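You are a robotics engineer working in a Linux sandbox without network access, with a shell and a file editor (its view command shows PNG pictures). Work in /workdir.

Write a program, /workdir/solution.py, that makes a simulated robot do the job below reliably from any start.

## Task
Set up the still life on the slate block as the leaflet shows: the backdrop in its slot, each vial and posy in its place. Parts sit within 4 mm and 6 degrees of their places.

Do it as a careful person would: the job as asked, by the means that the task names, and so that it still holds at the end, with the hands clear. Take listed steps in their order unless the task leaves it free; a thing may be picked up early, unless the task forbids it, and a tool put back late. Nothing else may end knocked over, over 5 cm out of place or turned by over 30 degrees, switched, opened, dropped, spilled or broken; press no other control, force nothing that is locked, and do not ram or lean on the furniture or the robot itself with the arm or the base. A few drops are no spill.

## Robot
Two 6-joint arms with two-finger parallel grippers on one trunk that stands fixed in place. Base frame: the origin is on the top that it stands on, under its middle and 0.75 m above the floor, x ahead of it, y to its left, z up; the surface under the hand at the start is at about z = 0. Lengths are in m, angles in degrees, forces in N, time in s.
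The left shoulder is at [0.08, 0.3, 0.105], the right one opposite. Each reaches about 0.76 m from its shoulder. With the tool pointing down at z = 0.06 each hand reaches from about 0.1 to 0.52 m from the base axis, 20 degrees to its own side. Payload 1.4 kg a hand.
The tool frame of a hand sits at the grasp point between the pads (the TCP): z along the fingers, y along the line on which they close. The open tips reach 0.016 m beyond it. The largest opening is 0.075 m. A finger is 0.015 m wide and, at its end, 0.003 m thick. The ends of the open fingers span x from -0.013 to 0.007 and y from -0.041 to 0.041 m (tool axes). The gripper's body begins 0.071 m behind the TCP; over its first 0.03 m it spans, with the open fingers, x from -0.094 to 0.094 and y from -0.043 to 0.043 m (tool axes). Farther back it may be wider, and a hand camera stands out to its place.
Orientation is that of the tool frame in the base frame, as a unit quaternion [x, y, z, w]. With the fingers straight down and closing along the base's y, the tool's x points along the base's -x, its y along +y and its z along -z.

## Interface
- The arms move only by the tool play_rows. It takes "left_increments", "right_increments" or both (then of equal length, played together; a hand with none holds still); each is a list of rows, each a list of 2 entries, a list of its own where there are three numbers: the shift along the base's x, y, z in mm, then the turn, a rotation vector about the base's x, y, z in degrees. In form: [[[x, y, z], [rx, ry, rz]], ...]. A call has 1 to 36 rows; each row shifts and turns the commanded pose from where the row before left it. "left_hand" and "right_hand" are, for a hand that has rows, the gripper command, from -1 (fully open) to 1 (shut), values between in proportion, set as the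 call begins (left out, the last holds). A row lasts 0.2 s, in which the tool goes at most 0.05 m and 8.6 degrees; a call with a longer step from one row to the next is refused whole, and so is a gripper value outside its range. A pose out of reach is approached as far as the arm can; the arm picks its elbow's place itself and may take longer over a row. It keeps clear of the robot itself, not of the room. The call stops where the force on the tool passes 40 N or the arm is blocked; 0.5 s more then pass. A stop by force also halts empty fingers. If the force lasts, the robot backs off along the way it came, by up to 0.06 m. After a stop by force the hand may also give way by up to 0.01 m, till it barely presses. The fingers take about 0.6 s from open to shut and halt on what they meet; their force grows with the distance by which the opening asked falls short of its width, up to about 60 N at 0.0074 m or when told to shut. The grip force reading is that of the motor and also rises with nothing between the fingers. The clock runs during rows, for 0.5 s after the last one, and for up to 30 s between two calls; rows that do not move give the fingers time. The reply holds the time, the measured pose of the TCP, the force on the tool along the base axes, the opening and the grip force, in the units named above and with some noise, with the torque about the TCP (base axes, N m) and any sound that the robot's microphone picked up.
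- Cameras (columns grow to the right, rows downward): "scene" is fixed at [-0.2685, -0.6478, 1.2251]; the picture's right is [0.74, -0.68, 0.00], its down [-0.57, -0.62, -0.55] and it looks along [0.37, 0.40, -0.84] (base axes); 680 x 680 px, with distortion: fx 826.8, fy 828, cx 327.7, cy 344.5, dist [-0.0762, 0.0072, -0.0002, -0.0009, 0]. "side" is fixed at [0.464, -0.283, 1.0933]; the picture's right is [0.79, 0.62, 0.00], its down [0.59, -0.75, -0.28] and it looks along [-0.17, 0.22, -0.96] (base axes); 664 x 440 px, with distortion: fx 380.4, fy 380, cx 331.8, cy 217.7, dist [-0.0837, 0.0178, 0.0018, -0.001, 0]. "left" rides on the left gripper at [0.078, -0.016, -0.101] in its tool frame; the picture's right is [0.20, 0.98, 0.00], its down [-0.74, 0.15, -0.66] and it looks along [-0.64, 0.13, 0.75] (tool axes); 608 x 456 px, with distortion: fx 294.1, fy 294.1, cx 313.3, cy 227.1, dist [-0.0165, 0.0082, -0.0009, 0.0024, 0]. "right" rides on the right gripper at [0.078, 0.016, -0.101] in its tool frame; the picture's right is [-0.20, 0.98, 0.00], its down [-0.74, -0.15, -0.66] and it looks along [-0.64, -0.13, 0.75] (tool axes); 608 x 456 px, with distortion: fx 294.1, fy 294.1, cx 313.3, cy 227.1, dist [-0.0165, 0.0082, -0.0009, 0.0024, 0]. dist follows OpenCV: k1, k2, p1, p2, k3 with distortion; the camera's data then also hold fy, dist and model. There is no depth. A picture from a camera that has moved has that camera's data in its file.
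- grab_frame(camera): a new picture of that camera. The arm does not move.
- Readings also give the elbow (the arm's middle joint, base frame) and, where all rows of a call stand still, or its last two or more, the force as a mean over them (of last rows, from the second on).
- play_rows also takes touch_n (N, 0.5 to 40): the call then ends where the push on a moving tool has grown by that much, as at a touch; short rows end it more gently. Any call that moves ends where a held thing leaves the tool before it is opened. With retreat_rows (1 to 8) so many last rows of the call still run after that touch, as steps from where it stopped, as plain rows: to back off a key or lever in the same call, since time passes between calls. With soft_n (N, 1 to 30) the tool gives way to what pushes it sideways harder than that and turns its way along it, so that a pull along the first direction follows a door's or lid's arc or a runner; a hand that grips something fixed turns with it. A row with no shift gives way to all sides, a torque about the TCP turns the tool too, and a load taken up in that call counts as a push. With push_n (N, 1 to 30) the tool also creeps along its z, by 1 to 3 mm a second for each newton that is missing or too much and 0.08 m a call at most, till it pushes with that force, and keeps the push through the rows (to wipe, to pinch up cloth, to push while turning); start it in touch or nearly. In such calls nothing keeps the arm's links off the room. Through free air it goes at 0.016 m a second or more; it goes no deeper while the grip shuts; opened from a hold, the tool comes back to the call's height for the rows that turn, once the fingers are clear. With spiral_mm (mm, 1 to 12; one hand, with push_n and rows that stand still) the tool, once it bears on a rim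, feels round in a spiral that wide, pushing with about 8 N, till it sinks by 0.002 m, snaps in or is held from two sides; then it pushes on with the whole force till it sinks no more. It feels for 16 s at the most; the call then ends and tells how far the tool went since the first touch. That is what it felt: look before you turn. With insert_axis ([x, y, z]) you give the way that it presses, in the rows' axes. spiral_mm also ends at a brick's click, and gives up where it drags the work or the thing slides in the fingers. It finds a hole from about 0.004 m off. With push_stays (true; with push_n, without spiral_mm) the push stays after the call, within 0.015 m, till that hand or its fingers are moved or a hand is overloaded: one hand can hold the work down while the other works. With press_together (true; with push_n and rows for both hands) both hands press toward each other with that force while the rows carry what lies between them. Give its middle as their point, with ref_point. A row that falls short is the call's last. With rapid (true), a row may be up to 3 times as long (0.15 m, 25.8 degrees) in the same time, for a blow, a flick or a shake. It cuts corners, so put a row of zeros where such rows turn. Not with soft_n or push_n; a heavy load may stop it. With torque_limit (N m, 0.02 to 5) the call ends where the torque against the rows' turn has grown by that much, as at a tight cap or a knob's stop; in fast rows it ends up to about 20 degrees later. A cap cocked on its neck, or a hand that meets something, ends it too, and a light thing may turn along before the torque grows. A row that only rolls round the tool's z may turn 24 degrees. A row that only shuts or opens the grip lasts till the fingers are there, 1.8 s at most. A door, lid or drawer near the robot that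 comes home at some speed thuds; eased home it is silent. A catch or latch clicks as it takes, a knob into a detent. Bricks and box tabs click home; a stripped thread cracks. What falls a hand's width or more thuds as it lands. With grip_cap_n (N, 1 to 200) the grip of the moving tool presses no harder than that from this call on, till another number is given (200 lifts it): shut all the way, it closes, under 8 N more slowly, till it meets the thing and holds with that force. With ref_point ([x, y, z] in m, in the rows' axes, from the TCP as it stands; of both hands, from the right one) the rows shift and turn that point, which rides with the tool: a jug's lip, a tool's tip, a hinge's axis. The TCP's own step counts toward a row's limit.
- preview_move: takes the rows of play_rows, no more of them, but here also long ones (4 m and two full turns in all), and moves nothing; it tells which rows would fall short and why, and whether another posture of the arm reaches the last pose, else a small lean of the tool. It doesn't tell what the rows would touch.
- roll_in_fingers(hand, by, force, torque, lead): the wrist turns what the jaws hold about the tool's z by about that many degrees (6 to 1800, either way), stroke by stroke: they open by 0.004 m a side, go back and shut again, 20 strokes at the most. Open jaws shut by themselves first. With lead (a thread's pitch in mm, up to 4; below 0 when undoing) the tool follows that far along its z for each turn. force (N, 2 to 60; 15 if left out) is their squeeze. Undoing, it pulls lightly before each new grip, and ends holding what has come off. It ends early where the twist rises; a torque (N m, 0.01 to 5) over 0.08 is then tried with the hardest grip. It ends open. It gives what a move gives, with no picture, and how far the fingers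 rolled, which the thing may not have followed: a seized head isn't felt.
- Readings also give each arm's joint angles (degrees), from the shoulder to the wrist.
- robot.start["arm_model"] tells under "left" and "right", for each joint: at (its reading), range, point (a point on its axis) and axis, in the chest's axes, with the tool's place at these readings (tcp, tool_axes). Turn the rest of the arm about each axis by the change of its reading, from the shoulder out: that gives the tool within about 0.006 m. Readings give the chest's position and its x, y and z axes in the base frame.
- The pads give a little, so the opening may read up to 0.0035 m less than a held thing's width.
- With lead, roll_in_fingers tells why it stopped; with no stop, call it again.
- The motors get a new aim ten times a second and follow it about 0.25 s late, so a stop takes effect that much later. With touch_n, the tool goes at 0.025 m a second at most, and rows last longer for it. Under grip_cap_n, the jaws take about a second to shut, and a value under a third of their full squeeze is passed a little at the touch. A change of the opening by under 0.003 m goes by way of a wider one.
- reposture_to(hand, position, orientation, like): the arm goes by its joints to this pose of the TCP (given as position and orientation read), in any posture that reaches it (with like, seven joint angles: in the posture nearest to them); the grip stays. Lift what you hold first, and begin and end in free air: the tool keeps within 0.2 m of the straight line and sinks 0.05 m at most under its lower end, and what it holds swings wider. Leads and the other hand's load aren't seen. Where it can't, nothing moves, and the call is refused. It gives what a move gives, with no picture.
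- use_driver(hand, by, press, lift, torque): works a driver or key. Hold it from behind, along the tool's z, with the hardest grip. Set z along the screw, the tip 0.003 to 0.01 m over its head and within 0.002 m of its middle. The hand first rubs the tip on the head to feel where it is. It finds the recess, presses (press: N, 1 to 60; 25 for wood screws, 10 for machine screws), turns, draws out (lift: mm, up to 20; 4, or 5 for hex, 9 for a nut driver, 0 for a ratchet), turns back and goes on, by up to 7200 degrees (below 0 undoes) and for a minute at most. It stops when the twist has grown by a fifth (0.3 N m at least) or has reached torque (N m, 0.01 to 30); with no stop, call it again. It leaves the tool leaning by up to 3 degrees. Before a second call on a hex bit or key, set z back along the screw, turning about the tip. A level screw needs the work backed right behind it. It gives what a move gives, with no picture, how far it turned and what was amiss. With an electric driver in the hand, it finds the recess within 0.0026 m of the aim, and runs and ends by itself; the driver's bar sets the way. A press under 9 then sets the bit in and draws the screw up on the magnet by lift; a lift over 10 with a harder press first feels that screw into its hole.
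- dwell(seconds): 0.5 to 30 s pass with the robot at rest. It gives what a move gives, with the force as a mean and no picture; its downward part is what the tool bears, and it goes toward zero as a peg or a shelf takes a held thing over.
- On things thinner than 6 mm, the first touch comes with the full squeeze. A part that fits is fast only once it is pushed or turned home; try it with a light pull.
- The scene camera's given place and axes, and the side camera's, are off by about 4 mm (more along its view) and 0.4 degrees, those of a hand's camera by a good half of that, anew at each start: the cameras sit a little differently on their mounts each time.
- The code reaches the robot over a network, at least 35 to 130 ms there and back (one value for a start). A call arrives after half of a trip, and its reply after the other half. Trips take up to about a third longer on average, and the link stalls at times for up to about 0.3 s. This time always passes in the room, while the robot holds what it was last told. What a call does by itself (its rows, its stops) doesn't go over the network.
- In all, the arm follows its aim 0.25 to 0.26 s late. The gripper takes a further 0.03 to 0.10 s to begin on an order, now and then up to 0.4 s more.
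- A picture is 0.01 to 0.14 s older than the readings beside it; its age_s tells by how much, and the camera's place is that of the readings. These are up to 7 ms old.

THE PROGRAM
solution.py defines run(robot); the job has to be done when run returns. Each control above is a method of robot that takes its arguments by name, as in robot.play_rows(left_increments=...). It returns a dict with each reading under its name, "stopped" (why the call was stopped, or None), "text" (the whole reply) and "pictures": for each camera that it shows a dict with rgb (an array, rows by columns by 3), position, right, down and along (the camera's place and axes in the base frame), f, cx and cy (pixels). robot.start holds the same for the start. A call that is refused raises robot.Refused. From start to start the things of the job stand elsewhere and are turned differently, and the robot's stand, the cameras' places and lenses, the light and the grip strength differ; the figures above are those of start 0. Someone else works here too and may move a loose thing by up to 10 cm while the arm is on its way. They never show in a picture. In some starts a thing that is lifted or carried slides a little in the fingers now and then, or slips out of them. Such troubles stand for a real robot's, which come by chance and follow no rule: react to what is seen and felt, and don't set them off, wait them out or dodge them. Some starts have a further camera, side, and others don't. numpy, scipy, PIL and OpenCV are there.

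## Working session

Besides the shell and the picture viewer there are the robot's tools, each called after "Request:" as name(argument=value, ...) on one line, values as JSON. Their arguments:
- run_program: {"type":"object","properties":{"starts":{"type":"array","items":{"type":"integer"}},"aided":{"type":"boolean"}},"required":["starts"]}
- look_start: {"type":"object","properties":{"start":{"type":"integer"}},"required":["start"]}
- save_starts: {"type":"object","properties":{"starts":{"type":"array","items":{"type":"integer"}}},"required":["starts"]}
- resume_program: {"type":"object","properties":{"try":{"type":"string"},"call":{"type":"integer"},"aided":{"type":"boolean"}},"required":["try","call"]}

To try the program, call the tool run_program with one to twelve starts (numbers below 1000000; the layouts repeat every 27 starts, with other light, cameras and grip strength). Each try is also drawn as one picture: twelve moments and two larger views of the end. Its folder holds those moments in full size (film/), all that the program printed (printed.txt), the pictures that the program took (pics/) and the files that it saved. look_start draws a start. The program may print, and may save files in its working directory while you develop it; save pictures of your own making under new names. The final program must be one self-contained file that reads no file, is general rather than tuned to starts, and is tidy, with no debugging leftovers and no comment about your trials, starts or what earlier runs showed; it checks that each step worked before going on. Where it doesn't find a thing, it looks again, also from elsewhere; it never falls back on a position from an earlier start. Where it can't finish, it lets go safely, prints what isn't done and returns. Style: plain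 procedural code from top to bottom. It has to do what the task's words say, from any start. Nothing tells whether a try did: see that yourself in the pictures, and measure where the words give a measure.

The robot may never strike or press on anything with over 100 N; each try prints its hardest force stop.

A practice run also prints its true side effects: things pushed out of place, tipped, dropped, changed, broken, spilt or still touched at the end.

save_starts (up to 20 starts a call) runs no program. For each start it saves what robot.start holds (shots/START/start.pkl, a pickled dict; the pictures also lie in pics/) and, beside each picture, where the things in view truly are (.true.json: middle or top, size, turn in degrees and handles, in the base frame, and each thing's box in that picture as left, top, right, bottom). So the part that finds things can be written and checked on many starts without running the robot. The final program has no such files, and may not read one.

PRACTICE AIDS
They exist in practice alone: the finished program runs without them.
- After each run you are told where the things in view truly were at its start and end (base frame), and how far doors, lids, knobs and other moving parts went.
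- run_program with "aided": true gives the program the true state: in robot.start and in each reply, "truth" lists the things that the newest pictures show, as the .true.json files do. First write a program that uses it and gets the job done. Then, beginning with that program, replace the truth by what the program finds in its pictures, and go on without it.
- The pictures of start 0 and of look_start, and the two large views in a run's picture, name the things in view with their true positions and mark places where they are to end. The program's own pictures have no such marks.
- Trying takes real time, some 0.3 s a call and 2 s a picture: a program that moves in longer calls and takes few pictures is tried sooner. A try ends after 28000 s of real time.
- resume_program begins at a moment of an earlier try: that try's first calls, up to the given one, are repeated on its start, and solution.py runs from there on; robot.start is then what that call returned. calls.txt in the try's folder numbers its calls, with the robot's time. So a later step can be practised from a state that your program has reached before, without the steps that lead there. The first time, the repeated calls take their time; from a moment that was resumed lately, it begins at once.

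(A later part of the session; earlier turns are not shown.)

```bash
cd /workdir && cat src/d_see.py
```

```text
from c_room import *
# ---------------------------------------------------------------- what the pictures show

# Colour classes as (hue, half range, least saturation), and contrasts as weights on log red, green and blue.
HUES = {"blue": (221, 20, 0.3), "green": (108, 28, 0.33), "orange": (19, 8, 0.55), "teal": (172, 20, 0.35),
        "pink": (346, 13, 0.42), "yellow": (45, 12, 0.645), "straw": (38, 14, 0.44), "wood": (32, 8, 0.44)}
CONTRASTS = {"dark": (-1, -1, -1), "light": (1.4, 1.4, 1.4), "pale": (-8, 0, 8), "warm": (3.3, 0, -3.3),
             "paper": (-1, 0, 5), "bluer": (-3.3, 0, 3.3), "greener": (-6, 6, 0), "redder": (5, -5, 0),
             "any": (-8, 0, 8)}
EDGE_DOUBT = {"block": 0.15, "board": 0.4, "vial": 0.25, "posy": 0.45}
GLASS = {"blue": "bluer", "green": "greener", "orange": "redder"}
FINGER_HULL = 0.001 * np.array([(3, 0, 16), (-3, 0, 16), (3, 3, 16), (-3, 3, 16), (4, 0, -60), (4, 24, -42),
                                (4, 24, -85), (-60, 0, -40), (-92, 0, -50), (-92, 24, -85)])
WORKSPACE = (-0.05, 0.8), (-0.9, 0.9)
RECENT_MAPS = {}


def feature(rgb, key):
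    """A colour class (0 to 1) or a contrast (about 1 across a clear edge) of colours (n, m, 3)."""
    if key in CONTRASTS:
        return np.log(rgb + 12) @ np.array(CONTRASTS[key], np.float32)
    hue, spread, least = HUES[key]
    hsv = cv2.cvtColor(rgb.astype(np.float32) / 255, cv2.COLOR_RGB2HSV)
    return (np.clip((spread - abs((hsv[..., 0] - hue + 180) % 360 - 180)) / 4 + 0.5, 0, 1)
            * np.clip((hsv[..., 1] - least) / 0.12 + 0.5, 0, 1) * np.clip(hsv[..., 2] / 0.08 - 1, 0, 1))


def smoothed(view):
    return cv2.GaussianBlur(view["rgb"].astype(np.float32), (0, 0), 0.7)


def feature_map(view, key):
    tag = view["number"], key
    RECENT_MAPS[tag] = RECENT_MAPS.pop(tag) if tag in RECENT_MAPS else feature(smoothed(view), key)
    if len(RECENT_MAPS) > 36:
        del RECENT_MAPS[next(iter(RECENT_MAPS))]
    return RECENT_MAPS[tag]


def corners(x, y, z):
    return np.array([(a, b, c) for a in x for b in y for c in z], float)


def mask_robot(view, joints, widths, mount):
    """Notes for each pixel how many centimetres the view is free of the robot."""
    free = np.full(view["rgb"].shape[:2], 255, np.uint8)
    balls = [np.c_[np.linspace(a, b, count), np.full(count, radius)] for a, b, radius, count in (
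        ((0, 0, 0.02), (0, 0, 0.06), 0.05, 2), ((-0.01, 0, 0.11), (-0.161, 0, 0.544), 0.018, 30),
        ((-0.161, 0, 0.544), (-0.161, 0, 0.7), 0.02, 8), ((-0.113, -0.025, 0.669), (-0.113, 0.025, 0.669), 0.05, 2))]
    for hand in HANDS:
        if hand == view["name"]:
            half = widths[hand] / 2
            finger = FINGER_HULL + [0, half, 0]
            for hull in (finger, finger * [1, -1, 1], corners((-0.09, 0.004), (-0.043, 0.043), (-0.1, -0.066)),
                         corners((-0.02, 0.004), (-half, 0.04 - half), (-0.07, -0.058))):
                outline = pixels(view, apply(inverse(mount), hull)).astype(np.int32)
                cv2.fillConvexPoly(free, cv2.convexHull(outline), 0)
        else:
            centres, radii, _, points = arm_balls(hand, joints[hand][None], widths[hand], np.zeros((0, 4)))
            balls += [np.c_[centres[0], radii], np.c_[np.linspace(points[1][0], points[2][0], 9), np.full(9, 0.042)],
                      [np.r_[FOOT[hand] + [0, 0, 0.05], 0.05]]]
    balls = np.vstack(balls)
    balls = balls[np.argsort(-np.linalg.norm(balls[:, :3] - view["pose"][:3, 3], axis=1))]
    local, beyond = apply(inverse(view["pose"]), balls[:, :3]), free.copy()
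    for uv, point, radius in zip(pixels(view, local), local, balls[:, 3]):
        if point[2] > 0.5 * np.linalg.norm(point):
            size = view["f"][0] * (radius + 0.006) * np.linalg.norm(point) / point[2] ** 2
            cv2.circle(beyond, (int(uv[0]), int(uv[1])), int(size), max(100 * (np.linalg.norm(point) - radius) - 4, 0), -1)
    free[[0, -1]], free[:, [0, -1]] = 0, 0
    view["free"] = cv2.erode(np.minimum(free, beyond), np.ones((5, 5), np.uint8))


def uncovered(view, uv, distance=2.54):
    return sample(view["free"], uv) > 100 * distance


# An outline is a list of strokes: points, outward normals, tangents, how deep the inside is, and its feature.

def stroke(a, b, normal, count, key, depth=1.0):
    share = (np.arange(count)[:, None] + 0.5) / count
    return (np.array(a) * (1 - share) + np.array(b) * share, np.tile(np.array(normal, float), (count, 1)),
            np.tile(unit(np.subtract(b, a)), (count, 1)), depth, key)


def ring(centre, radius, count, key):
    angle = np.arange(count) * 2 * np.pi / count
    normal = np.c_[np.cos(angle), np.sin(angle), 0 * angle]
    return centre + radius * normal, normal, np.cross(UP, normal), radius, key


def rectangle(centre, u, v, counts, key):
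    centre, u, v = np.array(centre), np.array(u), np.array(v)
    return [stroke(centre + s * b - a, centre + s * b + a, s * unit(b), count, key, np.linalg.norm(b))
            for a, b, count in ((u, v, counts[0]), (v, u, counts[1])) for s in (-1, 1)]


def flanks(radius, low, high, count, key):
    """Both sides of a round thing that is seen from along -y."""
    return [stroke((s * radius, 0, low), (s * radius, 0, high), (s, 0, 0), count, key, radius) for s in (-1, 1)]


def cap(z, way, key, half=0.003, count=1, y=0.0):
    return stroke((-half, y, z), (half, y, z), (0, 0, way), count, key)


def hole_rings(count, filled=()):
    return [ring(np.array([COLUMN[name] * HOLE_PITCH, HOLE_Y, BLOCK_TOP]), HOLE_RADIUS, count, "dark")
            for name in VIALS if name not in filled]


def rough_outline(name):
    kind = kind_of(name)
    if kind == "vial":
        return flanks(0.009, 0.003, VIAL_HEIGHT[name] - 0.006, 4, name) + [
            cap(-0.002, -1, name), cap(VIAL_HEIGHT[name], 1, name)]
    if kind == "posy":
        return flanks(0.017, 0.15, 0.195, 4, name) + flanks(0.005, 0.0, 0.12, 6, "straw") + [
            cap(0, -1, "straw"), cap(0.2, 1, name, 0.008, 2)]
    if kind == "block":
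        return (rectangle((0, 0, BLOCK_TOP), (BLOCK_HALF[0], 0, 0), (0, BLOCK_HALF[1], 0), (5, 2), "pale") + hole_rings(4)
                + rectangle((0, SLOT_Y, BLOCK_TOP), (SLOT_HALF[0], 0, 0), (0, SLOT_HALF[1], 0), (5, 1), "dark")[:1])
    if kind == "board":
        return rectangle((0, 0, BOARD_HEIGHT / 2), (BOARD_HALF, 0, 0), (0, 0, BOARD_HEIGHT / 2), (6, 6), "pale")[1:] + [
            stroke((s * 0.05, 0, 0), (s * 0.09, 0, 0), (0, 0, -1), 1, "pale") for s in (-1, 1)] + [
            stroke((-0.04, s * 0.032, 0.003), (0.04, s * 0.032, 0.003), (0, s * 0.8, -0.6), 3, "wood") for s in (-1, 1)]
    if kind == "leaflet":
        return rectangle((0, -0.023, 0.1325), (0.21, 0, 0), (0, 0.0735, 0.1325), (8, 6), "paper")
    if kind == "table":
        return rectangle((0, 0, 0), (TABLE_HALF[0] - 0.008, 0, 0), (0, TABLE_HALF[1] - 0.008, 0), (18, 10), "light")
    return rectangle((0, 0, 0.012), (0.013, 0, 0), (0, 0.1, 0), (2, 8), "redder")


def facing(poses, eye):
    """The turn about a round thing's own axis that has it seen from along -y."""
    local = np.einsum("...ij,...i->...j", poses[..., :3, :3], eye - poses[..., :3, 3])
    return about(2, np.arctan2(local[..., 0], -local[..., 1]))


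def fine_outline(name, pose, view):
    """The edges of a thing that show in a view, in the thing's frame."""
    eye = apply(inverse(pose), view["pose"][:3, 3])
    pixel = np.linalg.norm(eye) / view["f"][0]
    if name == "block":
        return block_outline(eye, pixel, view["seated"])
    if name == "board":
        return board_outline(eye, pixel, pose[2, :3])
    if name in VIALS:
        return vial_outline(name, eye, pixel)
    # The fingers squeeze a posy thin along its whole length.
    thin = np.linalg.norm(unit(eye[:2]) * [min(view["gripped"].get(name, 1) / 0.012, 1), 1])
    return round_outline(eye, [cap(0, -1, "warm", 0.003, 5, -0.004 * np.sign(eye[2]))], "warm",
                         [(0.005 * thin, 0.018, 0.09, 20), (0.0058 * thin, 0.007, 0.014, 3), (0.0058 * thin, 0.094, 0.115, 10)])


def block_outline(eye, pixel, seated):
    """The vials that stand in the block count as parts of it."""
    strokes = hole_rings(24, seated)
    if "board" not in seated:
        slot = max(SLOT_HALF[1], 1.1 * pixel / max(unit(eye[1:])[1], 0.3))
        strokes += rectangle((0, SLOT_Y, BLOCK_TOP), (SLOT_HALF[0], 0, 0), (0, slot, 0), (24, 2), "dark")
    for points, normal, tangent, depth, _ in rectangle((0, 0, BLOCK_TOP), (BLOCK_HALF[0], 0, 0), (0, BLOCK_HALF[1], 0), (24, 12), ""):
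        side_seen = unit(eye - points.mean(0)) @ normal[0]
        if side_seen < -0.01:
            strokes.append((points, normal, tangent, depth, "dark"))
        if side_seen * BLOCK_TOP > 4.4 * pixel:
            strokes.append((points * [1, 1, 0], 0 * normal - UP, tangent, depth, "dark"))
        if side_seen > 0.5 * np.linalg.norm(eye) and not (normal[0, 1] > 0 and "board" in seated):
            strokes.append((points, normal, tangent, depth, "any"))
    for name in VIALS:
        if name in seated:
            foot = place_of(name, np.eye(4))[:3, 3]
            strokes += [(points + foot, *rest) for points, *rest in vial_outline(name, eye - foot, pixel, BLOCK_TOP - BLOCK_FLOOR)]
    return strokes


def board_outline(eye, pixel, up):
    near, strokes = np.array([0, np.sign(eye[1]) * BOARD_THICK / 2, 0]), []
    for points, normal, tangent, depth, key in rectangle(
            (0, 0, BOARD_HEIGHT / 2), (BOARD_HALF, 0, 0), (0, 0, BOARD_HEIGHT / 2), (40, 40), "any"):
        rim_seen = unit(eye - points.mean(0)) @ normal[0]
        if rim_seen * BOARD_THICK > 1.5 * pixel and up @ normal[0] > 0.7:
            strokes += [(points - near, normal, tangent, depth, "light"), (points + near, normal, tangent, depth, "dark")]
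        else:
            strokes.append((points - near * np.sign(rim_seen), normal, tangent, depth, key))
    return strokes


def vial_outline(name, eye, pixel, sunk=0.0):
    top, strokes = VIAL_HEIGHT[name] * UP, []
    steep = unit(eye - top)[2]
    points, normal, tangent, depth, _ = ring(top, RIM_RADIUS, 24, "")
    half_rim = np.maximum(1.1 * pixel * np.hypot(normal[:, 1] / max(steep, 0.01), normal[:, 0]), RIM_HALF)
    sharp = half_rim < (0.0024 if sunk else 0.0014)
    for way, key in ((-1, "dark"), (1, "light")):
        strokes.append(((points + way * half_rim[:, None] * normal)[sharp], normal[sharp], tangent[sharp], depth, key))
    if sunk and steep > 0.93:
        return round_outline(eye, strokes, "", [])
    if not sunk and (eye[2] < 0 or top[2] * np.hypot(*unit(eye)[:2]) > 0.004 + 3 * pixel):
        points, normal, tangent, depth, key = ring(np.zeros(3), VIAL_RADIUS, 24, GLASS[name])
        front = normal[:, 1] * np.sign(eye[2]) < -0.45
        strokes.append((points[front], normal[front] - UP, tangent[front], depth, key))
    return round_outline(eye, strokes, GLASS[name], [(VIAL_RADIUS, sunk + 0.004, top[2] - 0.004, 10 if sunk else 16)])


def round_outline(eye, strokes, key, sections):
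    """These strokes and the flanks of round sections, turned to face the eye."""
    away = np.hypot(eye[0], eye[1])
    for radius, low, high, count in sections:
        if away > 3 * radius:
            strokes += [(points * [np.sqrt(1 - (radius / away) ** 2), 1, 1] - [0, radius ** 2 / away, 0], *rest)
                        for points, *rest in flanks(radius, low, high, count, key)]
    spin = facing(np.eye(4), eye).T
    return [(points @ spin, normal @ spin, tangent @ spin, *rest) for points, normal, tangent, *rest in strokes]


def match(views, name, poses, gap):
    """How well each pose's outline parts the thing's colour from its surroundings, and how much of it is in view."""
    strokes = rough_outline(name)
    count = sum(len(s[0]) for s in strokes)
    total, seen = np.zeros(len(poses)), np.zeros(len(poses))
    for view in views:
        rotation = poses[:, :3, :3]
        if name in COLUMN:
            rotation = rotation @ facing(poses, view["pose"][:3, 3])
        rotation = (np.swapaxes(rotation, 1, 2) @ view["pose"][:3, :3]).astype(np.float32)
        origin = apply(inverse(view["pose"]), poses[:, None, :3, 3]).astype(np.float32)
        for points, normal, _, depth, key in strokes:
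            probes = np.vstack([points - normal * min(gap, depth), points + normal * gap]).astype(np.float32)
            uv = pixels(view, probes @ rotation + origin).reshape(len(poses), 2, -1, 2)
            value, free = sample(feature_map(view, key), uv), uncovered(view, uv).all(1)
            total += (np.clip(value[:, 0] - value[:, 1], -0.5, 1) * free).sum(1)
            seen += free.sum(1)
    results = [(total / (seen + 0.6 * count), seen / count)]
    if name == "block":
        results += [match(views, part, place_of(part, poses), gap) for part in views[-1]["seated"] - set(POSIES)]
    return np.sum(results, 0)


def search(views, name, poses, spread, hinge=np.eye(4), gap=0.012):
    """The pose that matches best, starting from these and varying them about the hinge in ever finer steps."""
    score = np.concatenate([match(views, name, poses[k:k + 4000], gap)[0] for k in range(0, len(poses), 4000)])
    for keep in (60, 20, 6, 2, 1):
        poses = poses[np.argsort(-score)[:keep]]
        steps = RANDOM.uniform(-1, 1, (max(60, 600 // len(poses)), 6)) @ spread.T
        steps[0] = 0
        trials = poses[:, None] @ (hinge @ nudge(steps) @ inverse(hinge))
        gap, spread = max(0.7 * gap, 0.004), 0.55 * spread
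        score = match(views, name, trials.reshape(-1, 4, 4), gap)[0].reshape(len(poses), -1)
        poses, score = trials[np.arange(len(poses)), score.argmax(1)], score.max(1)
    return poses[0], score[0]


def level_poses(places, yaws, z=0.0):
    places = np.c_[places[:, :2], np.full(len(places), z)]
    return frame(about(2, np.radians(yaws))[None], places[:, None]).reshape(-1, 4, 4)


def grid(x, y, step):
    return np.stack(np.meshgrid(np.arange(*x, step), np.arange(*y, step), [0.0]), -1).reshape(-1, 3)


def coloured_places(views, key, table, z, count):
    """The spots at this height over the table that most look like the colour."""
    places = grid(*WORKSPACE, 0.006)
    places = places[on_table(table, places, 0.025)] + z * UP
    total, seen = 0.0, 0.5
    for view in views:
        uv = project(view, places)
        free = uncovered(view, uv)
        total, seen = total + sample(feature_map(view, key), uv) * free, seen + free
    return places[np.argsort(-total / seen)[:count]]


def slate_places(views):
    """The spots that are bluer and darker than most."""
    places = grid(*WORKSPACE, 0.012) + BLOCK_TOP * UP
    places = places[np.linalg.norm(places, axis=1) < 0.7]
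    total, seen = 0.0, 0.5
    for view in views:
        uv = project(view, places)
        free = uncovered(view, uv)
        slate = sample(feature_map(view, "pale"), uv) + 0.3 * sample(feature_map(view, "dark"), uv)
        if free.any():
            total, seen = total + np.clip(slate - np.median(slate[free]), 0, 1.5) * free, seen + free
    return places[np.argsort(-total / seen)[:900]]


def find_table(views):
    poses = level_poses(grid((0.0, 0.5), (-0.4, 0.4), 0.02), np.arange(-150, -29, 2.5))
    feet = np.einsum("nij,nki->nkj", poses[:, :2, :2], np.array([[0.06, 0.3], [0.06, -0.3], [0, 0]]) - poses[:, None, :2, 3])
    poses = poses[(abs(feet) < TABLE_HALF).all((1, 2))]
    return search(views, "table", poses, np.diag([0.015, 0.015, 0, 0, 0, 0.025]), gap=0.025)


def likely_poses(views, name, table):
    """Poses from which to search for a thing as it stands or lies on the table, how far to vary them, and how coarsely."""
    if name == "leaflet":
        poses = table @ level_poses(grid((-0.45, 0.45), (-0.1, 0.33), 0.02), np.arange(-30, 31, 5))
        return poses, (0.015, 0.015, 0, 0, 0, 0.06), 0.025
    if name == "block":
        return level_poses(slate_places(views), np.arange(0, 360, 8)), (0.008, 0.008, 0, 0, 0, 0.08), 0.012
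    if name == "board":
        places = coloured_places(views, "wood", table, 0.015, 700)[:, None] + grid((-0.03, 0.04), (-0.03, 0.04), 0.01)
        places = 0.012 * np.unique(np.round(places.reshape(-1, 3) / 0.012), axis=0)
        return level_poses(places, np.arange(0, 180, 7.5), 0.006), (0.008, 0.008, 0, 0.01, 0, 0.08), 0.015
    if name in VIALS:
        return level_poses(coloured_places(views, name, table, VIAL_HEIGHT[name] / 2, 400), [0]), (0.005, 0.005, 0, 0, 0, 0), 0.012
    poses = level_poses(coloured_places(views, name, table, 0.022, 120), np.arange(0, 360, 3))
    return lying(poses, 0.02, POSY_HEAD), (0, 0.005, 0.008, 0.04, 0, 0), 0.012


def find_anywhere(views, name, table):
    """The best matches for a thing, one after the other, each away from those before."""
    poses, spread, gap = likely_poses(views, name, table)
    while len(poses):
        pose = search(views, name, poses, np.diag(spread), frame(position=0.12 * UP * (name in POSIES)), gap)[0]
        yield pose
        poses = poses[np.linalg.norm((poses - pose) @ [0.05, 0, 0, 1], axis=1) > 0.06]


def find_near(views, name, old):
    """The best match for a thing that has been pushed along the table."""
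    poses = old @ level_poses(grid((-0.12, 0.13), (-0.12, 0.13), 0.012), np.arange(-30, 31, 10))
    return search(views, name, poses, np.diag([0.01, 0.01, 0, 0, 0, 0.1]))


def find_rest(views, posies):
    """The best match for the stem rest, near the ends of the posies' stems and across them."""
    middle = np.median(posies, 0)
    return find_near(views, "rest", flat_frame(*middle[:2, 3], yaw_of(middle[:3, 2])))[0]


def find_fallen(views, name, table):
    """The best matches for a vial (either way round) or a posy that lies on the bare table."""
    if name in POSIES:
        poses = level_poses(coloured_places(views, name, table, 0.022, 120), np.arange(0, 360, 3))
        poses = lying(poses, POSY_RESTING + 0.07 * POSY_SLOPE, POSY_HEAD, POSY_SLOPE)
        return [search(views, name, poses, np.diag([0, 0.005, 0.008, 0.04, 0, 0]), frame(position=0.12 * UP))[0]]
    half = VIAL_HEIGHT[name] / 2
    poses = lying(level_poses(coloured_places(views, name, table, VIAL_RADIUS, 150), np.arange(0, 180, 10)), VIAL_RADIUS, half)
    pose = search(views, name, poses, np.diag([0, 0.005, 0.005, 0.1, 0, 0]), frame(position=half * UP))[0]
    return [pose, end_for_end(name, pose)]


def in_sight(eye, points, blockers, inside=False):
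    """Which points no obstacle hides from the eye; those marked as inside aren't hidden by one that they lie in."""
    clear = np.ones(np.broadcast_shapes(np.shape(eye), np.shape(points))[:-1], bool)
    for rotation, centre, half, rounding, _ in blockers:
        start, way = (eye - centre) @ rotation, (points - eye) @ rotation + 1e-12
        a, b = (-half - rounding - 0.002 - start) / way, (half + rounding + 0.002 - start) / way
        enter, leave = np.minimum(a, b).max(-1), np.maximum(a, b).min(-1)
        clear &= (enter > leave) | (enter > 1) | (leave < 0) | (inside & (leave > 1))
    return clear


def stands_out(eye, points, lookalikes):
    """Which points have none of these obstacles behind them."""
    return in_sight(eye, eye + 3 * (points - eye), lookalikes)


def colour_shares(views, name, pose, blockers):
    """For each view that shows a vial's body or a posy's head there, how much of that has the part's colour."""
    width, heights = (0.008, (0.16, 0.175, 0.19)) if name in POSIES else (0.005, VIAL_HEIGHT[name] * np.array([0.5, 0.65, 0.8]))
    shares = []
    for view in views:
        eye = view["pose"][:3, 3]
        points = apply(pose, corners((-width, 0, width), (0,), heights) @ facing(pose, eye).T)
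        uv = project(view, points)
        seen = uncovered(view, uv, np.linalg.norm(points - eye, axis=1)) & in_sight(eye, points, blockers)
        if seen.sum() > 5:
            shares.append(sample(feature_map(view, name), uv[seen]).mean())
    return np.array(shares)


def mouth_vote(view, name, pose, blockers):
    """Above 0 if a pale rim parts a vial's top from its side, as at the mouth, below 0 if not; the nearer, the more so."""
    top, eye = VIAL_HEIGHT[name] * UP, view["pose"][:3, 3]
    offset = apply(inverse(pose), eye) - top
    toward, distance = unit(offset), np.linalg.norm(offset)
    points, normal = ring(top, RIM_RADIUS, 36, "")[:2]
    across = np.linspace(-0.009, 0.009, 37)[:, None, None] * unit(UP - toward[2] * toward)
    points = apply(pose, points[normal @ unit(toward * [1, 1, 0]) > 0.6] + across)
    uv, size = project(view, points), RIM_RADIUS * view["f"][0] * toward[2] / distance
    if size < 2 or not (uncovered(view, uv, distance) & in_sight(eye, points, blockers)).all():
        return 0
    light = np.median(sample(feature_map(view, "light"), uv), 1)
    ridge = max(light[k] - max(light[k - 8:k].min(), light[k:k + 9].min()) for k in range(8, 29))
    return size * np.clip(ridge - 0.85, -1, 1)


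def trace(view, to_camera, strokes, reach):
    """For each point of an outline, the nearest fitting edge in the picture: its pixel, its normal, seen, found."""
    points, normal, tangent = (np.vstack([s[k] for s in strokes]) for k in range(3))
    weights = np.vstack([np.tile(CONTRASTS[s[4]], (len(s[0]), 1)) for s in strokes])
    uv = pixels(view, apply(to_camera, points))
    along = unit(pixels(view, apply(to_camera, points + 1e-4 * tangent)) - uv)
    across = np.c_[-along[:, 1], along[:, 0]]
    across *= np.where(((pixels(view, apply(to_camera, points + 1e-4 * normal)) - uv) * across).sum(1) < 0, -1, 1)[:, None]
    steps = np.arange(-reach - 1.5, reach + 1.6, 0.5)
    line = uv[:, None] + across[:, None] * steps[:, None]
    rgb = sample(smoothed(view), [line + k * along[:, None] for k in (-1, 0, 1)]).mean(0)
    slope = np.linalg.norm(rgb[:, 2:] - rgb[:, :-2], axis=2)
    before, here, after = slope[:, 1:-3], slope[:, 2:-2], slope[:, 3:-1]
    tone = np.einsum("nsc,nc->ns", np.log(rgb + 12), weights)
    contrast = np.clip(tone[:, :-6] - tone[:, 6:], 0.4 * np.concatenate([[s[4] == "any"] * len(s[0]) for s in strokes])[:, None], 1)
    merit = ((here >= before) & (here > after) & (here > 5) & (contrast > 0.15)) * contrast * np.minimum(here / 14, 1)
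    merit = merit * np.exp(-(steps[3:-3] / reach) ** 2)
    pick = (np.arange(len(uv)), merit.argmax(1))
    offset = steps[3:-3][pick[1]] + 0.25 * (before - after)[pick] / np.minimum((before - 2 * here + after)[pick], -1e-6)
    seen = uncovered(view, line, np.linalg.norm(apply(to_camera, points), axis=1)[:, None]).all(1)
    return points, uv + across * offset[:, None], across, seen, merit[pick] > 0


def fit(view, name, pose, spread, blockers, lookalikes, start, first_reach):
    """Fits a thing's outline to the edges in a view, within the spread about its expected pose; each stroke may be a little off."""
    x, prior = six_of(inverse(pose) @ start), np.linalg.inv(spread)
    to_camera, doubt = inverse(view["pose"]) @ pose, EDGE_DOUBT[kind_of(name)]
    swell_doubt = 1e-6 + 0.0005 * (name in POSIES) * view["f"][0] / np.linalg.norm(apply(to_camera, 0.08 * UP))
    eye, swell = view["pose"][:3, 3], 0.0
    for reach in (first_reach, first_reach / 2, 2, 2):
        now = pose @ nudge(x)
        strokes = fine_outline(name, now, view)
        points, uv, across, seen, found = trace(view, to_camera @ nudge(x), strokes, reach + round(abs(swell)))
        if name in VIALS and name == view["in hand"]:  # its rim stands out in front of the fingers
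            seen |= points[:, 2] > VIAL_HEIGHT[name] - 0.001
        head = [grown(solids(name, now)[1], -0.008)] if name in POSIES else []
        on_vial = (points[:, 2] > BLOCK_TOP + 0.001) & (name == "block")
        seen &= in_sight(eye, apply(now, points), blockers + head, on_vial) & stands_out(eye, apply(now, points), lookalikes)
        member = np.repeat(np.eye(len(strokes)), [len(s[0]) for s in strokes], 0)
        member = np.c_[member * np.where(on_vial, 0.45, doubt)[:, None], np.full(len(points), swell_doubt)]
        points, uv, across, member = (values[found & seen] for values in (points, uv, across, member))
        varied = to_camera @ nudge(x + 1e-6 * np.eye(7, 6))
        misses = ((pixels(view, points @ np.swapaxes(varied[:, :3, :3], 1, 2) + varied[:, None, :3, 3]) - uv) * across).sum(-1)
        miss, slopes = misses[6], (misses[:6] - misses[6]).T / 1e-6
        for softness in (0.6, 0.4, 0.3, 0.25, 0.25):
            trust = 6 / (1 + ((miss - swell) / (softness * reach)) ** 2)
            shared = member * trust[:, None]
            offsets = np.linalg.solve(member.T @ shared + np.eye(len(member.T)), shared.T)
            weight = np.diag(trust) - shared @ offsets
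            information = slopes.T @ weight @ slopes
            step = np.linalg.solve(information + prior, slopes.T @ weight @ miss + prior @ x)
            x, miss = x - step, miss - slopes @ step
            swell = swell_doubt * offsets[-1] @ miss
    hits, own = int((abs(miss - swell) < 0.7 + member[:, :-1].sum(1)).sum()), block_diag(turn(x[3:]), turn(x[3:] / 2))
    return {"pose": pose @ nudge(x), "hits": hits, "visible": int(seen.sum()), "share": hits / max(seen.sum(), 1),
            "information": own.T @ information @ own,
            "rest": own.T @ np.linalg.solve(information + 0.1 * prior, slopes.T @ weight @ miss)}
```

```bash
cd /workdir && cat src/g_map.py
```

```text
from d_see import *
from f_move import *
# ---------------------------------------------------------------- one estimate of arms, cameras and things

# What is unknown of an arm: its joints' offsets, play and sag, its camera's mount and its foot.
ARM_DOUBT = 0.001 * np.array([9, 9, 9, 45, 45, 45, 2, 1, 1, 1, 1, 1.3, 0.01, 1.3, 1, 12, 10, 4, 0.01, 3, 1, 2, 2, 2,
                              2.2, 2.2, 2.2, 3.5, 3.5, 3.5, 6, 4, 4, 8, 12, 7])
MOUNT_PART, STAND_PART = slice(24, 30), slice(30, 36)
FIXED_CAMERA_DOUBT = np.array([0.004, 0.004, 0.007, 0.007, 0.007, 0.007])
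HAND_VIEW_DOUBT = np.array([0.0004] * 3 + [0.0015] * 3)
RESTING_DOUBT = {"block": (0.01, 0.01, 1e-5, 1e-5, 1e-5, 0.06), "board": (0.01, 0.01, 0.0005, 0.02, 0.002, 0.08),
                 "vial": (0.01, 0.01, 0.0003, 0.002, 0.002, 1e-5), "lying": (0.001, 0.01, 0.01, 0.06, 0.025, 1e-5)}
# How a part may stand in its opening: in any way, and when it has sunk home.
SEATED_DOUBT = {"board": (0.0015, 0.0005, 0.003, 0.035, 0.03, 0.003), "vial": (0.0005, 0.0005, 0.003, 0.01, 0.01, 1e-5),
                "posy": (0.001, 0.001, 0.0015, 0.03, 0.03, 1e-5)}
HOME_DOUBT = {"board": (0.0006, 0.0005, 0.0005, 0.035, 0.004, 0.003), "vial": (0.0005, 0.0005, 0.0008, 0.01, 0.01, 1e-5),
              "posy": SEATED_DOUBT["posy"]}
LEAST_COLOUR = {"vial": 0.08, "posy": 0.2}


def new_unknowns(job, doubt):
    doubt, first = np.array(doubt, float), len(job["value"])
    job["value"], job["doubt"] = np.r_[job["value"], 0 * doubt], np.r_[job["doubt"], doubt]
    job["spread"] = block_diag(job["spread"], np.diag(doubt ** 2))
    return first + np.arange(len(doubt))


def expect(job, name, pose, doubt=None, hinge=np.eye(4)):
    """From now on the thing is taken to be near this pose: resting on the table, or within a doubt about a hinge."""
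    if doubt is None:
        doubt = RESTING_DOUBT[kind_of(name) if stands(pose) else "lying"]
        hinge = frame(position=POSY_HEAD * UP if name in POSIES else middle_of(name))
    job["world"][name] = pose
    job["spots"][name] = {"pose": pose, "hinge": hinge, "index": new_unknowns(job, doubt)}


def spot_pose(job, spot):
    return spot["pose"] @ spot["hinge"] @ nudge(job["value"][spot["index"]]) @ inverse(spot["hinge"])


def camera_pose(view, values):
    name = view["name"]
    if name not in HANDS:
        return view["read"] @ nudge(values)
    foot = frame(position=FOOT[name])
    tool = motor_pose(name, view["angles"] + joint_error(name, view["angles"], view["trend"], values))
    mount = view["mount"] @ nudge(values[..., MOUNT_PART] + values[..., len(ARM_DOUBT):])
    return foot @ nudge(values[..., STAND_PART]) @ inverse(foot) @ tool @ mount


def take_view(job, name, picture=None):
    view = make_view(name, picture or job["robot"].grab_frame(camera=name)["pictures"][name])
    view["index"] = job["index"][name]
    view["gripped"] = {part: job["width"][hand] for hand, (part, _) in job["held"].items()}
    view["in hand"], view["seated"] = job["held"].get(name, [None])[0], set(job["done"])
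    if name in HANDS:
        view["index"] = np.r_[view["index"], new_unknowns(job, HAND_VIEW_DOUBT)]
        view["angles"], view["trend"] = motor_angles(name, view["read"] @ inverse(MOUNT[name])), job["trend"][name]
        view["mount"] = MOUNT[name]
    values = job["value"][view["index"]]
    view["pose"] = camera_pose(view, values)
    view["slopes"] = six_of(inverse(view["pose"]) @ camera_pose(view, values + 1e-6 * np.eye(len(values)))).T / 1e-6
    mask_robot(view, job["q"], job["width"], MOUNT[name] @ nudge(values[MOUNT_PART]) if name in HANDS else None)
    for old in job["views"][:-40]:
        del old["rgb"], old["free"]
    job["views"] = job["views"][-40:] + [view]
    return view


def slopes_of(view, spot, seen):
    """How a thing's pose before a camera changes with the unknowns, and which these are."""
    return np.hstack([adjoint(spot["hinge"]), -adjoint(inverse(seen)) @ view["slopes"]]), np.r_[spot["index"], view["index"]]


def blockers_for(job, names):
    return [solid for other, pose in job["world"].items() if other not in (*names, "table", "unseen") for solid in solids(other, pose)]


def lookalikes_of(job, name):
    """What a posy's stem can be mistaken for: the other stems, and the orange vial unless it stands in that."""
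    others = [other for other in (*POSIES, "orange") if name in POSIES and other in job["world"]
              and np.linalg.norm((job["world"][other] - job["world"][name])[:3, 3]) > 0.02]
    return [solid for other in others for solid in solids(other, job["world"][other])]


def sight(job, view, name):
    """Looks for a thing where it is expected: 1 if it is there (and noted), -1 if not, 0 if the view can't tell."""
    spot, pose, blockers = job["spots"][name], job["world"][name], blockers_for(job, [name])
    slopes, index = slopes_of(view, spot, inverse(view["pose"]) @ pose)
    spread = slopes @ job["spread"][np.ix_(index, index)] @ slopes.T + np.diag([0.0005] * 3 + [0.003] * 3) ** 2
    local = apply(inverse(view["pose"]) @ pose, middle_of(name))
    edge_on = name == view["in hand"] == "board"
    if edge_on or local[2] < 0.3 * np.linalg.norm(local) or match([view], name, pose[None], 0.004)[1][0] < 0.1:
        return 0
    starts = [(pose, 6)] + [(pose, 14)] * (name == view["in hand"])
    if np.sqrt(np.trace(spread[:3, :3])) * view["f"][0] / local[2] > 2:
        starts.append((search([view], name, pose[None], 2 * np.linalg.cholesky(spread), gap=0.008)[0], 6))
    fits = [fit(view, name, pose, 4 * spread, blockers, lookalikes_of(job, name), *start) for start in starts]
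    found = max(fits, key=lambda result: result["hits"] * result["share"])
    job.setdefault("log", []).append((name, view, found))  # DEV
    if found["visible"] < (15 if name in COLUMN else 25 if found["share"] > 0.75 else 50):
        return int(name in POSIES and colour_shares([view], name, pose, blockers).sum() > 0.5)
    if found["share"] < 0.55:
        return -1 if found["share"] < 0.4 else 0
    seen = inverse(view["pose"]) @ found["pose"]
    depth = np.r_[local @ seen[:3, :3] * {"vial": 0.03, "posy": 0.15}.get(kind_of(name), 0.003), 0, 0, 0]
    nod = adjoint(frame(position=middle_of(name)))[:, 3:] @ np.cross(unit(local) @ seen[:3, :3], UP) * 0.1 * (name in COLUMN)
    flaws = adjoint(frame(position=middle_of(name))) * ([0.1] * 3 + [8 if name in COLUMN else 1] * 3) * local[2] / view["f"][0]
    noise = np.outer(depth, depth) + np.outer(nod, nod) + flaws @ flaws.T
    weight = found["information"] @ np.linalg.inv(np.eye(6) + noise @ found["information"])
    job["sightings"].append({"view": view, "spot": spot, "seen": seen, "weight": weight, "rest": found["rest"],
                             "hits": found["hits"], "trust": 1.0})
    job["sightings"][-1]["name"] = name  # DEV
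    return 1


def adjust(job):
    """Solves for all unknowns so that they best explain all sightings; those that don't agree lose their trust."""
    value = job["value"]
    for round_ in range(3):
        matrix, pull = np.diag(job["doubt"] ** -2), value / job["doubt"] ** 2
        for note in job["sightings"]:
            view, spot = note["view"], note["spot"]
            if "slopes" not in note:
                note["slopes"], note["index"] = slopes_of(view, spot, note["seen"])
            miss = note["slopes"] @ value[note["index"]]
            if "rgb" in view:
                note["base"] = six_of(inverse(view["pose"] @ note["seen"]) @ spot_pose(job, spot)) + note["rest"] - miss
            miss = miss + note["base"]
            if round_:
                note["trust"] = 1 / (1 + miss @ note["weight"] @ miss / 16)
            weighted = note["trust"] * note["slopes"].T @ note["weight"]
            matrix[np.ix_(note["index"], note["index"])] += weighted @ note["slopes"]
            pull[note["index"]] += weighted @ miss
        value -= np.linalg.solve(matrix, pull)
        for view in job["views"]:
            view["pose"] = camera_pose(view, value[view["index"]])
    job["spread"] = np.linalg.inv(matrix)
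    job["world"].update({name: spot_pose(job, spot) for name, spot in job["spots"].items()})
    for hand in HANDS:
        foot = frame(position=FOOT[hand])
        STAND[hand] = foot @ nudge(arm_values(job, hand)[STAND_PART]) @ inverse(foot)
        JOINT_OFFSET[hand] = arm_values(job, hand)[:6]
    take_readings(job, job["reply"])


def within(job, name, doubt):
    """Whether the pictures allow that a thing is within this smaller doubt of where it was expected."""
    index = job["spots"][name]["index"]
    offset = job["value"][index]
    return offset @ np.linalg.solve(job["spread"][np.ix_(index, index)] + np.diag(doubt) ** 2, offset) < 12


def narrow(job, name, doubt):
    job["doubt"][job["spots"][name]["index"]] = doubt
    adjust(job)


def astray(job, note, name):
    """Whether a sighting disagrees with all else, and by more than a flaw in the picture could cause."""
    view, points = note["view"], outline_points(job, name)
    seen = apply(view["pose"] @ note["seen"] @ inverse(job["world"][name]), points)
    return (note["trust"] < 0.12 and np.median(np.linalg.norm(seen - points, axis=1)) > 0.003
            and np.median(np.linalg.norm(project(view, seen) - project(view, points), axis=1)) > 2)


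def look(job, camera):
    """Takes a picture and tells for each thing whether it is where it is expected."""
    view = take_view(job, camera)
    verdicts = {name: sight(job, view, name) for name in job["spots"]}
    if 1 in verdicts.values():
        adjust(job)
    for note in job["sightings"]:
        for name in verdicts:
            if note["view"] is view and note["spot"] is job["spots"][name] and astray(job, note, name):
                verdicts[name] = -1
    return verdicts


def glance(job, cameras, sought=None):
    """Tells how far these cameras agree that the sought thing is there; any other thing that has gone is a trouble."""
    verdicts = [look(job, camera) for camera in cameras]
    totals = {name: sum(verdict[name] for verdict in verdicts) for name in job["spots"]}
    missed = [name for name in totals if totals[name] < 0 and name != sought]
    verdicts += [look(job, camera) for camera in job["fixed"] if missed and camera not in cameras]
    gone = [name for name in missed if sum(verdict[name] for verdict in verdicts) < 0]
    for name in gone:
        del job["spots"][name]
    check(not gone, "no longer seen where it was: " + ", ".join(map(title_of, gone)))
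    return totals.get(sought)


def try_pose(job, name, views, pose, doubt=None):
    """How well the views bear out a thing in a pose (0 if too few do, -1 if they don't), and the job as it would then stand."""
    trial = dict(job, world=dict(job["world"]), spots=dict(job["spots"]), sightings=[])
    expect(trial, name, pose, doubt)
    if name == "block":
        trial["world"].update({part: place_of(part, pose) for part in job["done"]})
    if name == "board" and doubt is None:
        trial["world"]["holder"] = holder_of(pose)
    verdicts = [sight(trial, view, name) for view in views]
    if name in COLUMN:
        fitted = {note["view"]["number"]: note["view"]["pose"] @ note["seen"] for note in trial["sightings"]}
        blockers = blockers_for(trial, [name])
        shares = np.concatenate([colour_shares([view], name, fitted.get(view["number"], pose), blockers) for view in views])
        if shares.sum() <= LEAST_COLOUR[kind_of(name)] * len(shares):
            return -1, trial
    votes = list({view["number"] if view["name"] in HANDS else view["name"]: verdict
                  for view, verdict in zip(views, verdicts) if verdict}.values())
    log("    try", name, (pose[:3, 3] * 1000).round(), pose[:3, 2], verdicts)  # DEV
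    if not votes or sum(votes) < 0:
        return -1, trial
    job["hunches"][name] = apply(pose, middle_of(name))
    if sum(votes) == 0 or votes.count(1) < (1 if pose is job["world"].get(name) else 2):
        return 0, trial
    hits = sum(note["hits"] for note in trial["sightings"])
    return max(hits, doubt is not None) * votes.count(1) / len(votes), trial


def find(job, name, views, more=()):
    """Searches the views for a thing anywhere on the table or in further poses; the one whose outline fits best counts."""
    trials = [try_pose(job, name, views, pose, doubt) for pose, doubt in more]
    for pose in itertools.islice(find_anywhere(views, name, job["world"]["table"]), 3):
        trials.append(try_pose(job, name, views, pose))
        merit, best = max(trials, key=lambda trial: trial[0])
        if merit >= 0:
            break
    if merit > 0:
        job.update(best, sightings=job["sightings"] + best["sightings"])
        adjust(job)
    return merit > 0


def viewpoints(job, hand, names, points, near, far):
    """Postures from which a hand's camera sees these points of things: the postures, the eyes and the share in sight."""
    count, middle = 12000, np.mean(points, 0)
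    along = unit(RANDOM.normal(size=(count, 3)))
    along[:, 2] = -abs(along[:, 2])
    right = unit(np.cross(RANDOM.normal(size=(count, 3)), along))
    axes = np.stack([right, np.cross(along, right), along], -1)
    cameras = frame(axes @ about(1, RANDOM.uniform(-0.4, 0.4, count)) @ about(0, RANDOM.uniform(-0.45, -0.25, count)),
                    middle - along * RANDOM.uniform(near, far, (count, 1)))
    q, room = joints_for(hand, cameras @ inverse(MOUNT[hand]))
    q, cameras = q[room > 0.06][:1500], cameras[room > 0.06][:1500]
    if len(q):
        clear = clearance(hand, q, obstacles_for(job, hand, berth=0.06 if job["held"] else 0.035), job["width"][hand]) > 0.03
        q, cameras = q[clear], cameras[clear]
    eyes = cameras[:, :3, 3]
    x, y, z = np.moveaxis((points - eyes[:, None]) @ cameras[:, :3, :3], -1, 0)
    in_picture = (abs(x) < 0.93 * z) & (y > -0.7 * z) & (y < np.maximum(-0.2 * z, abs(x) - 0.45 * z))
    unhidden = in_sight(eyes[:, None], points, blockers_for(job, names) + body_solids(hand, job["q"][OTHER[hand]]))
    return q, eyes, (in_picture & unhidden & stands_out(eyes[:, None], points, lookalikes_of(job, names[0]))).mean(1)


def outline_points(job, name):
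    points = np.vstack([stroke_[0] for stroke_ in rough_outline(name)])
    return apply(job["world"][name], points[points[:, 2] < (0.125 if name in POSIES else 1)])


def free_hands(job):
    return [hand for hand in HANDS if hand not in job["held"]]


def doubt_at(job, name, point):
    """The covariance of a point of a thing, in the base's axes; height counts less."""
    spot = job["spots"][name]
    slopes = np.diag([1, 1, 0.5]) @ job["world"][name][:3, :3] @ adjoint(shifted(spot["hinge"], -point))[:3]
    return slopes @ job["spread"][np.ix_(spot["index"], spot["index"])] @ slopes.T


def view_closely(job, name, doubt):
    """Brings a free hand's camera near a part, to look across the way in which it is in doubt; lists the hand that went."""
    base, points = VIAL_OF.get(name, "block"), outline_points(job, name)
    if name != base and np.linalg.norm(off_place(job, name)) < 0.15:
        points = np.vstack([points, outline_points(job, base)[::3]])
    options = []
    for hand, (near, far) in itertools.product(free_hands(job), ((0.16, 0.38), (0.38, 0.65))):
        q, eyes, share = viewpoints(job, hand, [name, base], points, near, far)
        offsets = eyes - points.mean(0)
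        merit = (3 * share - 2 * (unit(offsets) @ doubt * unit(offsets)).sum(1) / np.trace(doubt) - 3 * np.linalg.norm(offsets, axis=1)
                 - (name in COLUMN) * unit(offsets)[:, 2] ** 2 - 0.3 * np.linalg.norm((q - job["q"][hand]) * JOINT_LEVER, axis=1))
        options += [(merit[k] + RANDOM.uniform(0, 0.2), hand, q[k]) for k in np.flatnonzero(share > 0.4)]
    if not options:
        return []
    _, hand, posture = max(options, key=lambda option: option[0])
    return [hand] if try_travel(job, hand, posture) else []


def inspect(job, name, point, wanted):
    """Looks at a part, also from nearer, till a point of it is known to so many metres; above 0 if it is where expected."""
    middle = apply(job["world"][name], middle_of(name))
    cameras = [camera for camera in free_hands(job) + job["fixed"] + list(job["held"])
               if camera not in HANDS or unit(apply(inverse(tool_of(job, camera) @ MOUNT[camera]), middle))[2] > 0.55]
    verdict = glance(job, cameras, name)
    for _ in range(2 if wanted > 0.0015 else 4):
        doubt = doubt_at(job, name, point)
        log("    inspect", name, verdict, np.sqrt(np.linalg.eigvalsh(doubt)[-1]).round(4))  # DEV
        if verdict < 1 or np.linalg.eigvalsh(doubt)[-1] > wanted ** 2:
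            verdict += glance(job, view_closely(job, name, doubt), name)
    return verdict


def off_place(job, name):
    return apply(job["world"][name], middle_of(name)) - apply(place_of(name, job["world"]["block"]), middle_of(name))


def survey(job):
    """Finds the table and all things from high up, looking again from elsewhere for those not seen at first."""
    for camera in job["fixed"]:
        take_view(job, camera, job["robot"].start["pictures"][camera])
    table = find_table(job["views"])[0]
    for hand in HANDS:
        check(any(lift_clear(job, hand, table) for _ in range(3)), f"the {hand} arm can't rise")
    for hand, inward in zip(HANDS, (-1, 1)):
        set_fingers(job, hand, 0.03, 1)
        for angle in (1.2, 0.6, 0.0):
            try_travel(job, hand, LOOKOUT + inward * np.array([angle, 0, 0, 0, 0, 1.7]))
            for camera in [hand] + job["fixed"] * (angle > 1):
                take_view(job, camera)
    job["world"]["unseen"] = np.eye(4)
    for round_ in range(9):
        if find_all(job):
            job["world"]["rest"] = find_rest(job["views"], [job["world"][name] for name in POSIES])
            del job["world"]["unseen"]
            return
        hunches = [point for name, point in job["hunches"].items() if name not in job["spots"]]
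        look_around(job, hunches[0] if hunches and round_ % 3 < 2 else None)
    check(False, "not found: " + ", ".join(name for name in THINGS if name not in job["world"]))


def find_all(job):
    views, fixed = job["views"], [view for view in job["views"] if view["name"] not in HANDS]
    job["world"]["table"] = find_table(views)[0]
    if "block" not in job["spots"] and not (find(job, "block", fixed) and anchor(job, views) or find(job, "block", views)):
        return False
    job["world"]["table"] = find_table(views)[0]
    job["world"]["leaflet"] = next(find_anywhere(views, "leaflet", job["world"]["table"]))
    return all([name in job["spots"] or find(job, name, views) for name in THINGS])


def anchor(job, views):
    for view in views:
        if view["name"] in HANDS and sight(job, view, "block") > 0:
            adjust(job)
    return True


def look_around(job, near=None):
    """More pictures of the table, or of the part of it near a point, with both hands and the fixed cameras."""
    for hand in 2 * free_hands(job):
        if near is None:
            point = FOOT[hand] + RANDOM.uniform((0.1, -0.3, 0), (0.5, 0.3, 0))
        else:
            point = (near + RANDOM.normal(0, 0.05, 3)) * [1, 1, 0]
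        q, eyes, share = viewpoints(job, hand, THINGS, point[None] + 0.04 * UP, 0.3, 0.6)
        if len(q) and try_travel(job, hand, q[np.argmax(share + unit(eyes - point)[:, 2])]):
            look(job, hand)
    for camera in job["fixed"]:
        look(job, camera)


def calibrate(job):
    """Views the block and the board from very different postures, which shows how each arm is off."""
    for hand in HANDS:
        used = [job["q"][hand]]
        for name in ("block", "board", "block", "block", "orange", "block", "teal", "block", "block"):
            for near, far in ((0.2, 0.33), (0.3, 0.5)):
                q, _, share = viewpoints(job, hand, [name], outline_points(job, name), near + 0.06 * (name == "board"), far)
                q = q[share > 0.65]
                if len(q) > 15:
                    apart = np.linalg.norm((q[:, None] - np.array(used)) * [1, 1, 1, 1, 1, 0.6], axis=2)
                    used.append(q[np.argmax(apart.min(1) - 0.25 * apart[:, -1])])
                    try_travel(job, hand, used[-1])
                    if -1 in look(job, hand).values():
                        glance(job, job["fixed"] + [hand])
                    break
        park(job, hand)
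    job["sightings"] = []
    expect(job, "block", job["world"]["block"], [1e-5] * 6)
    for view in job["views"]:
        for name in THINGS:
            sight(job, view, name)
    adjust(job)
    for name in ("table", "leaflet", "rest"):
        job["world"][name] = search(job["views"], name, job["world"][name][None], np.diag([0.02, 0.02, 0, 0, 0, 0.05]))[0]
    job["world"]["holder"] = holder_of(job["world"]["board"])
    job["calibrated"] = True
    save(job, "cal")  # DEV


def begin(robot):
    job = {"robot": robot, "fixed": [name for name in robot.start["pictures"] if name not in HANDS],
           "value": np.zeros(0), "doubt": np.zeros(0), "spread": np.zeros((0, 0)), "index": {},
           "views": [], "sightings": [], "spots": {}, "world": {}, "held": {}, "exit": {}, "done": set(), "mishaps": 0,
           "straightened": dict.fromkeys(THINGS, 0), "hunches": {}, "unconfirmed": set(), "calibrated": False,
           "grip known": False, "grip shown": False, "adrift": set(), "read": {}, "q": {}, "width": {},
           "trend": {hand: np.zeros(6) for hand in HANDS}, "droop": {hand: np.zeros(6) for hand in HANDS}}
    for hand in HANDS:
        STAND[hand], JOINT_OFFSET[hand] = np.eye(4), np.zeros(6)
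        job["index"][hand] = new_unknowns(job, ARM_DOUBT)
    for camera in job["fixed"]:
        job["index"][camera] = new_unknowns(job, FIXED_CAMERA_DOUBT)
    take_readings(job, robot.start)
    job["aim"] = dict(job["read"])
    return job
```

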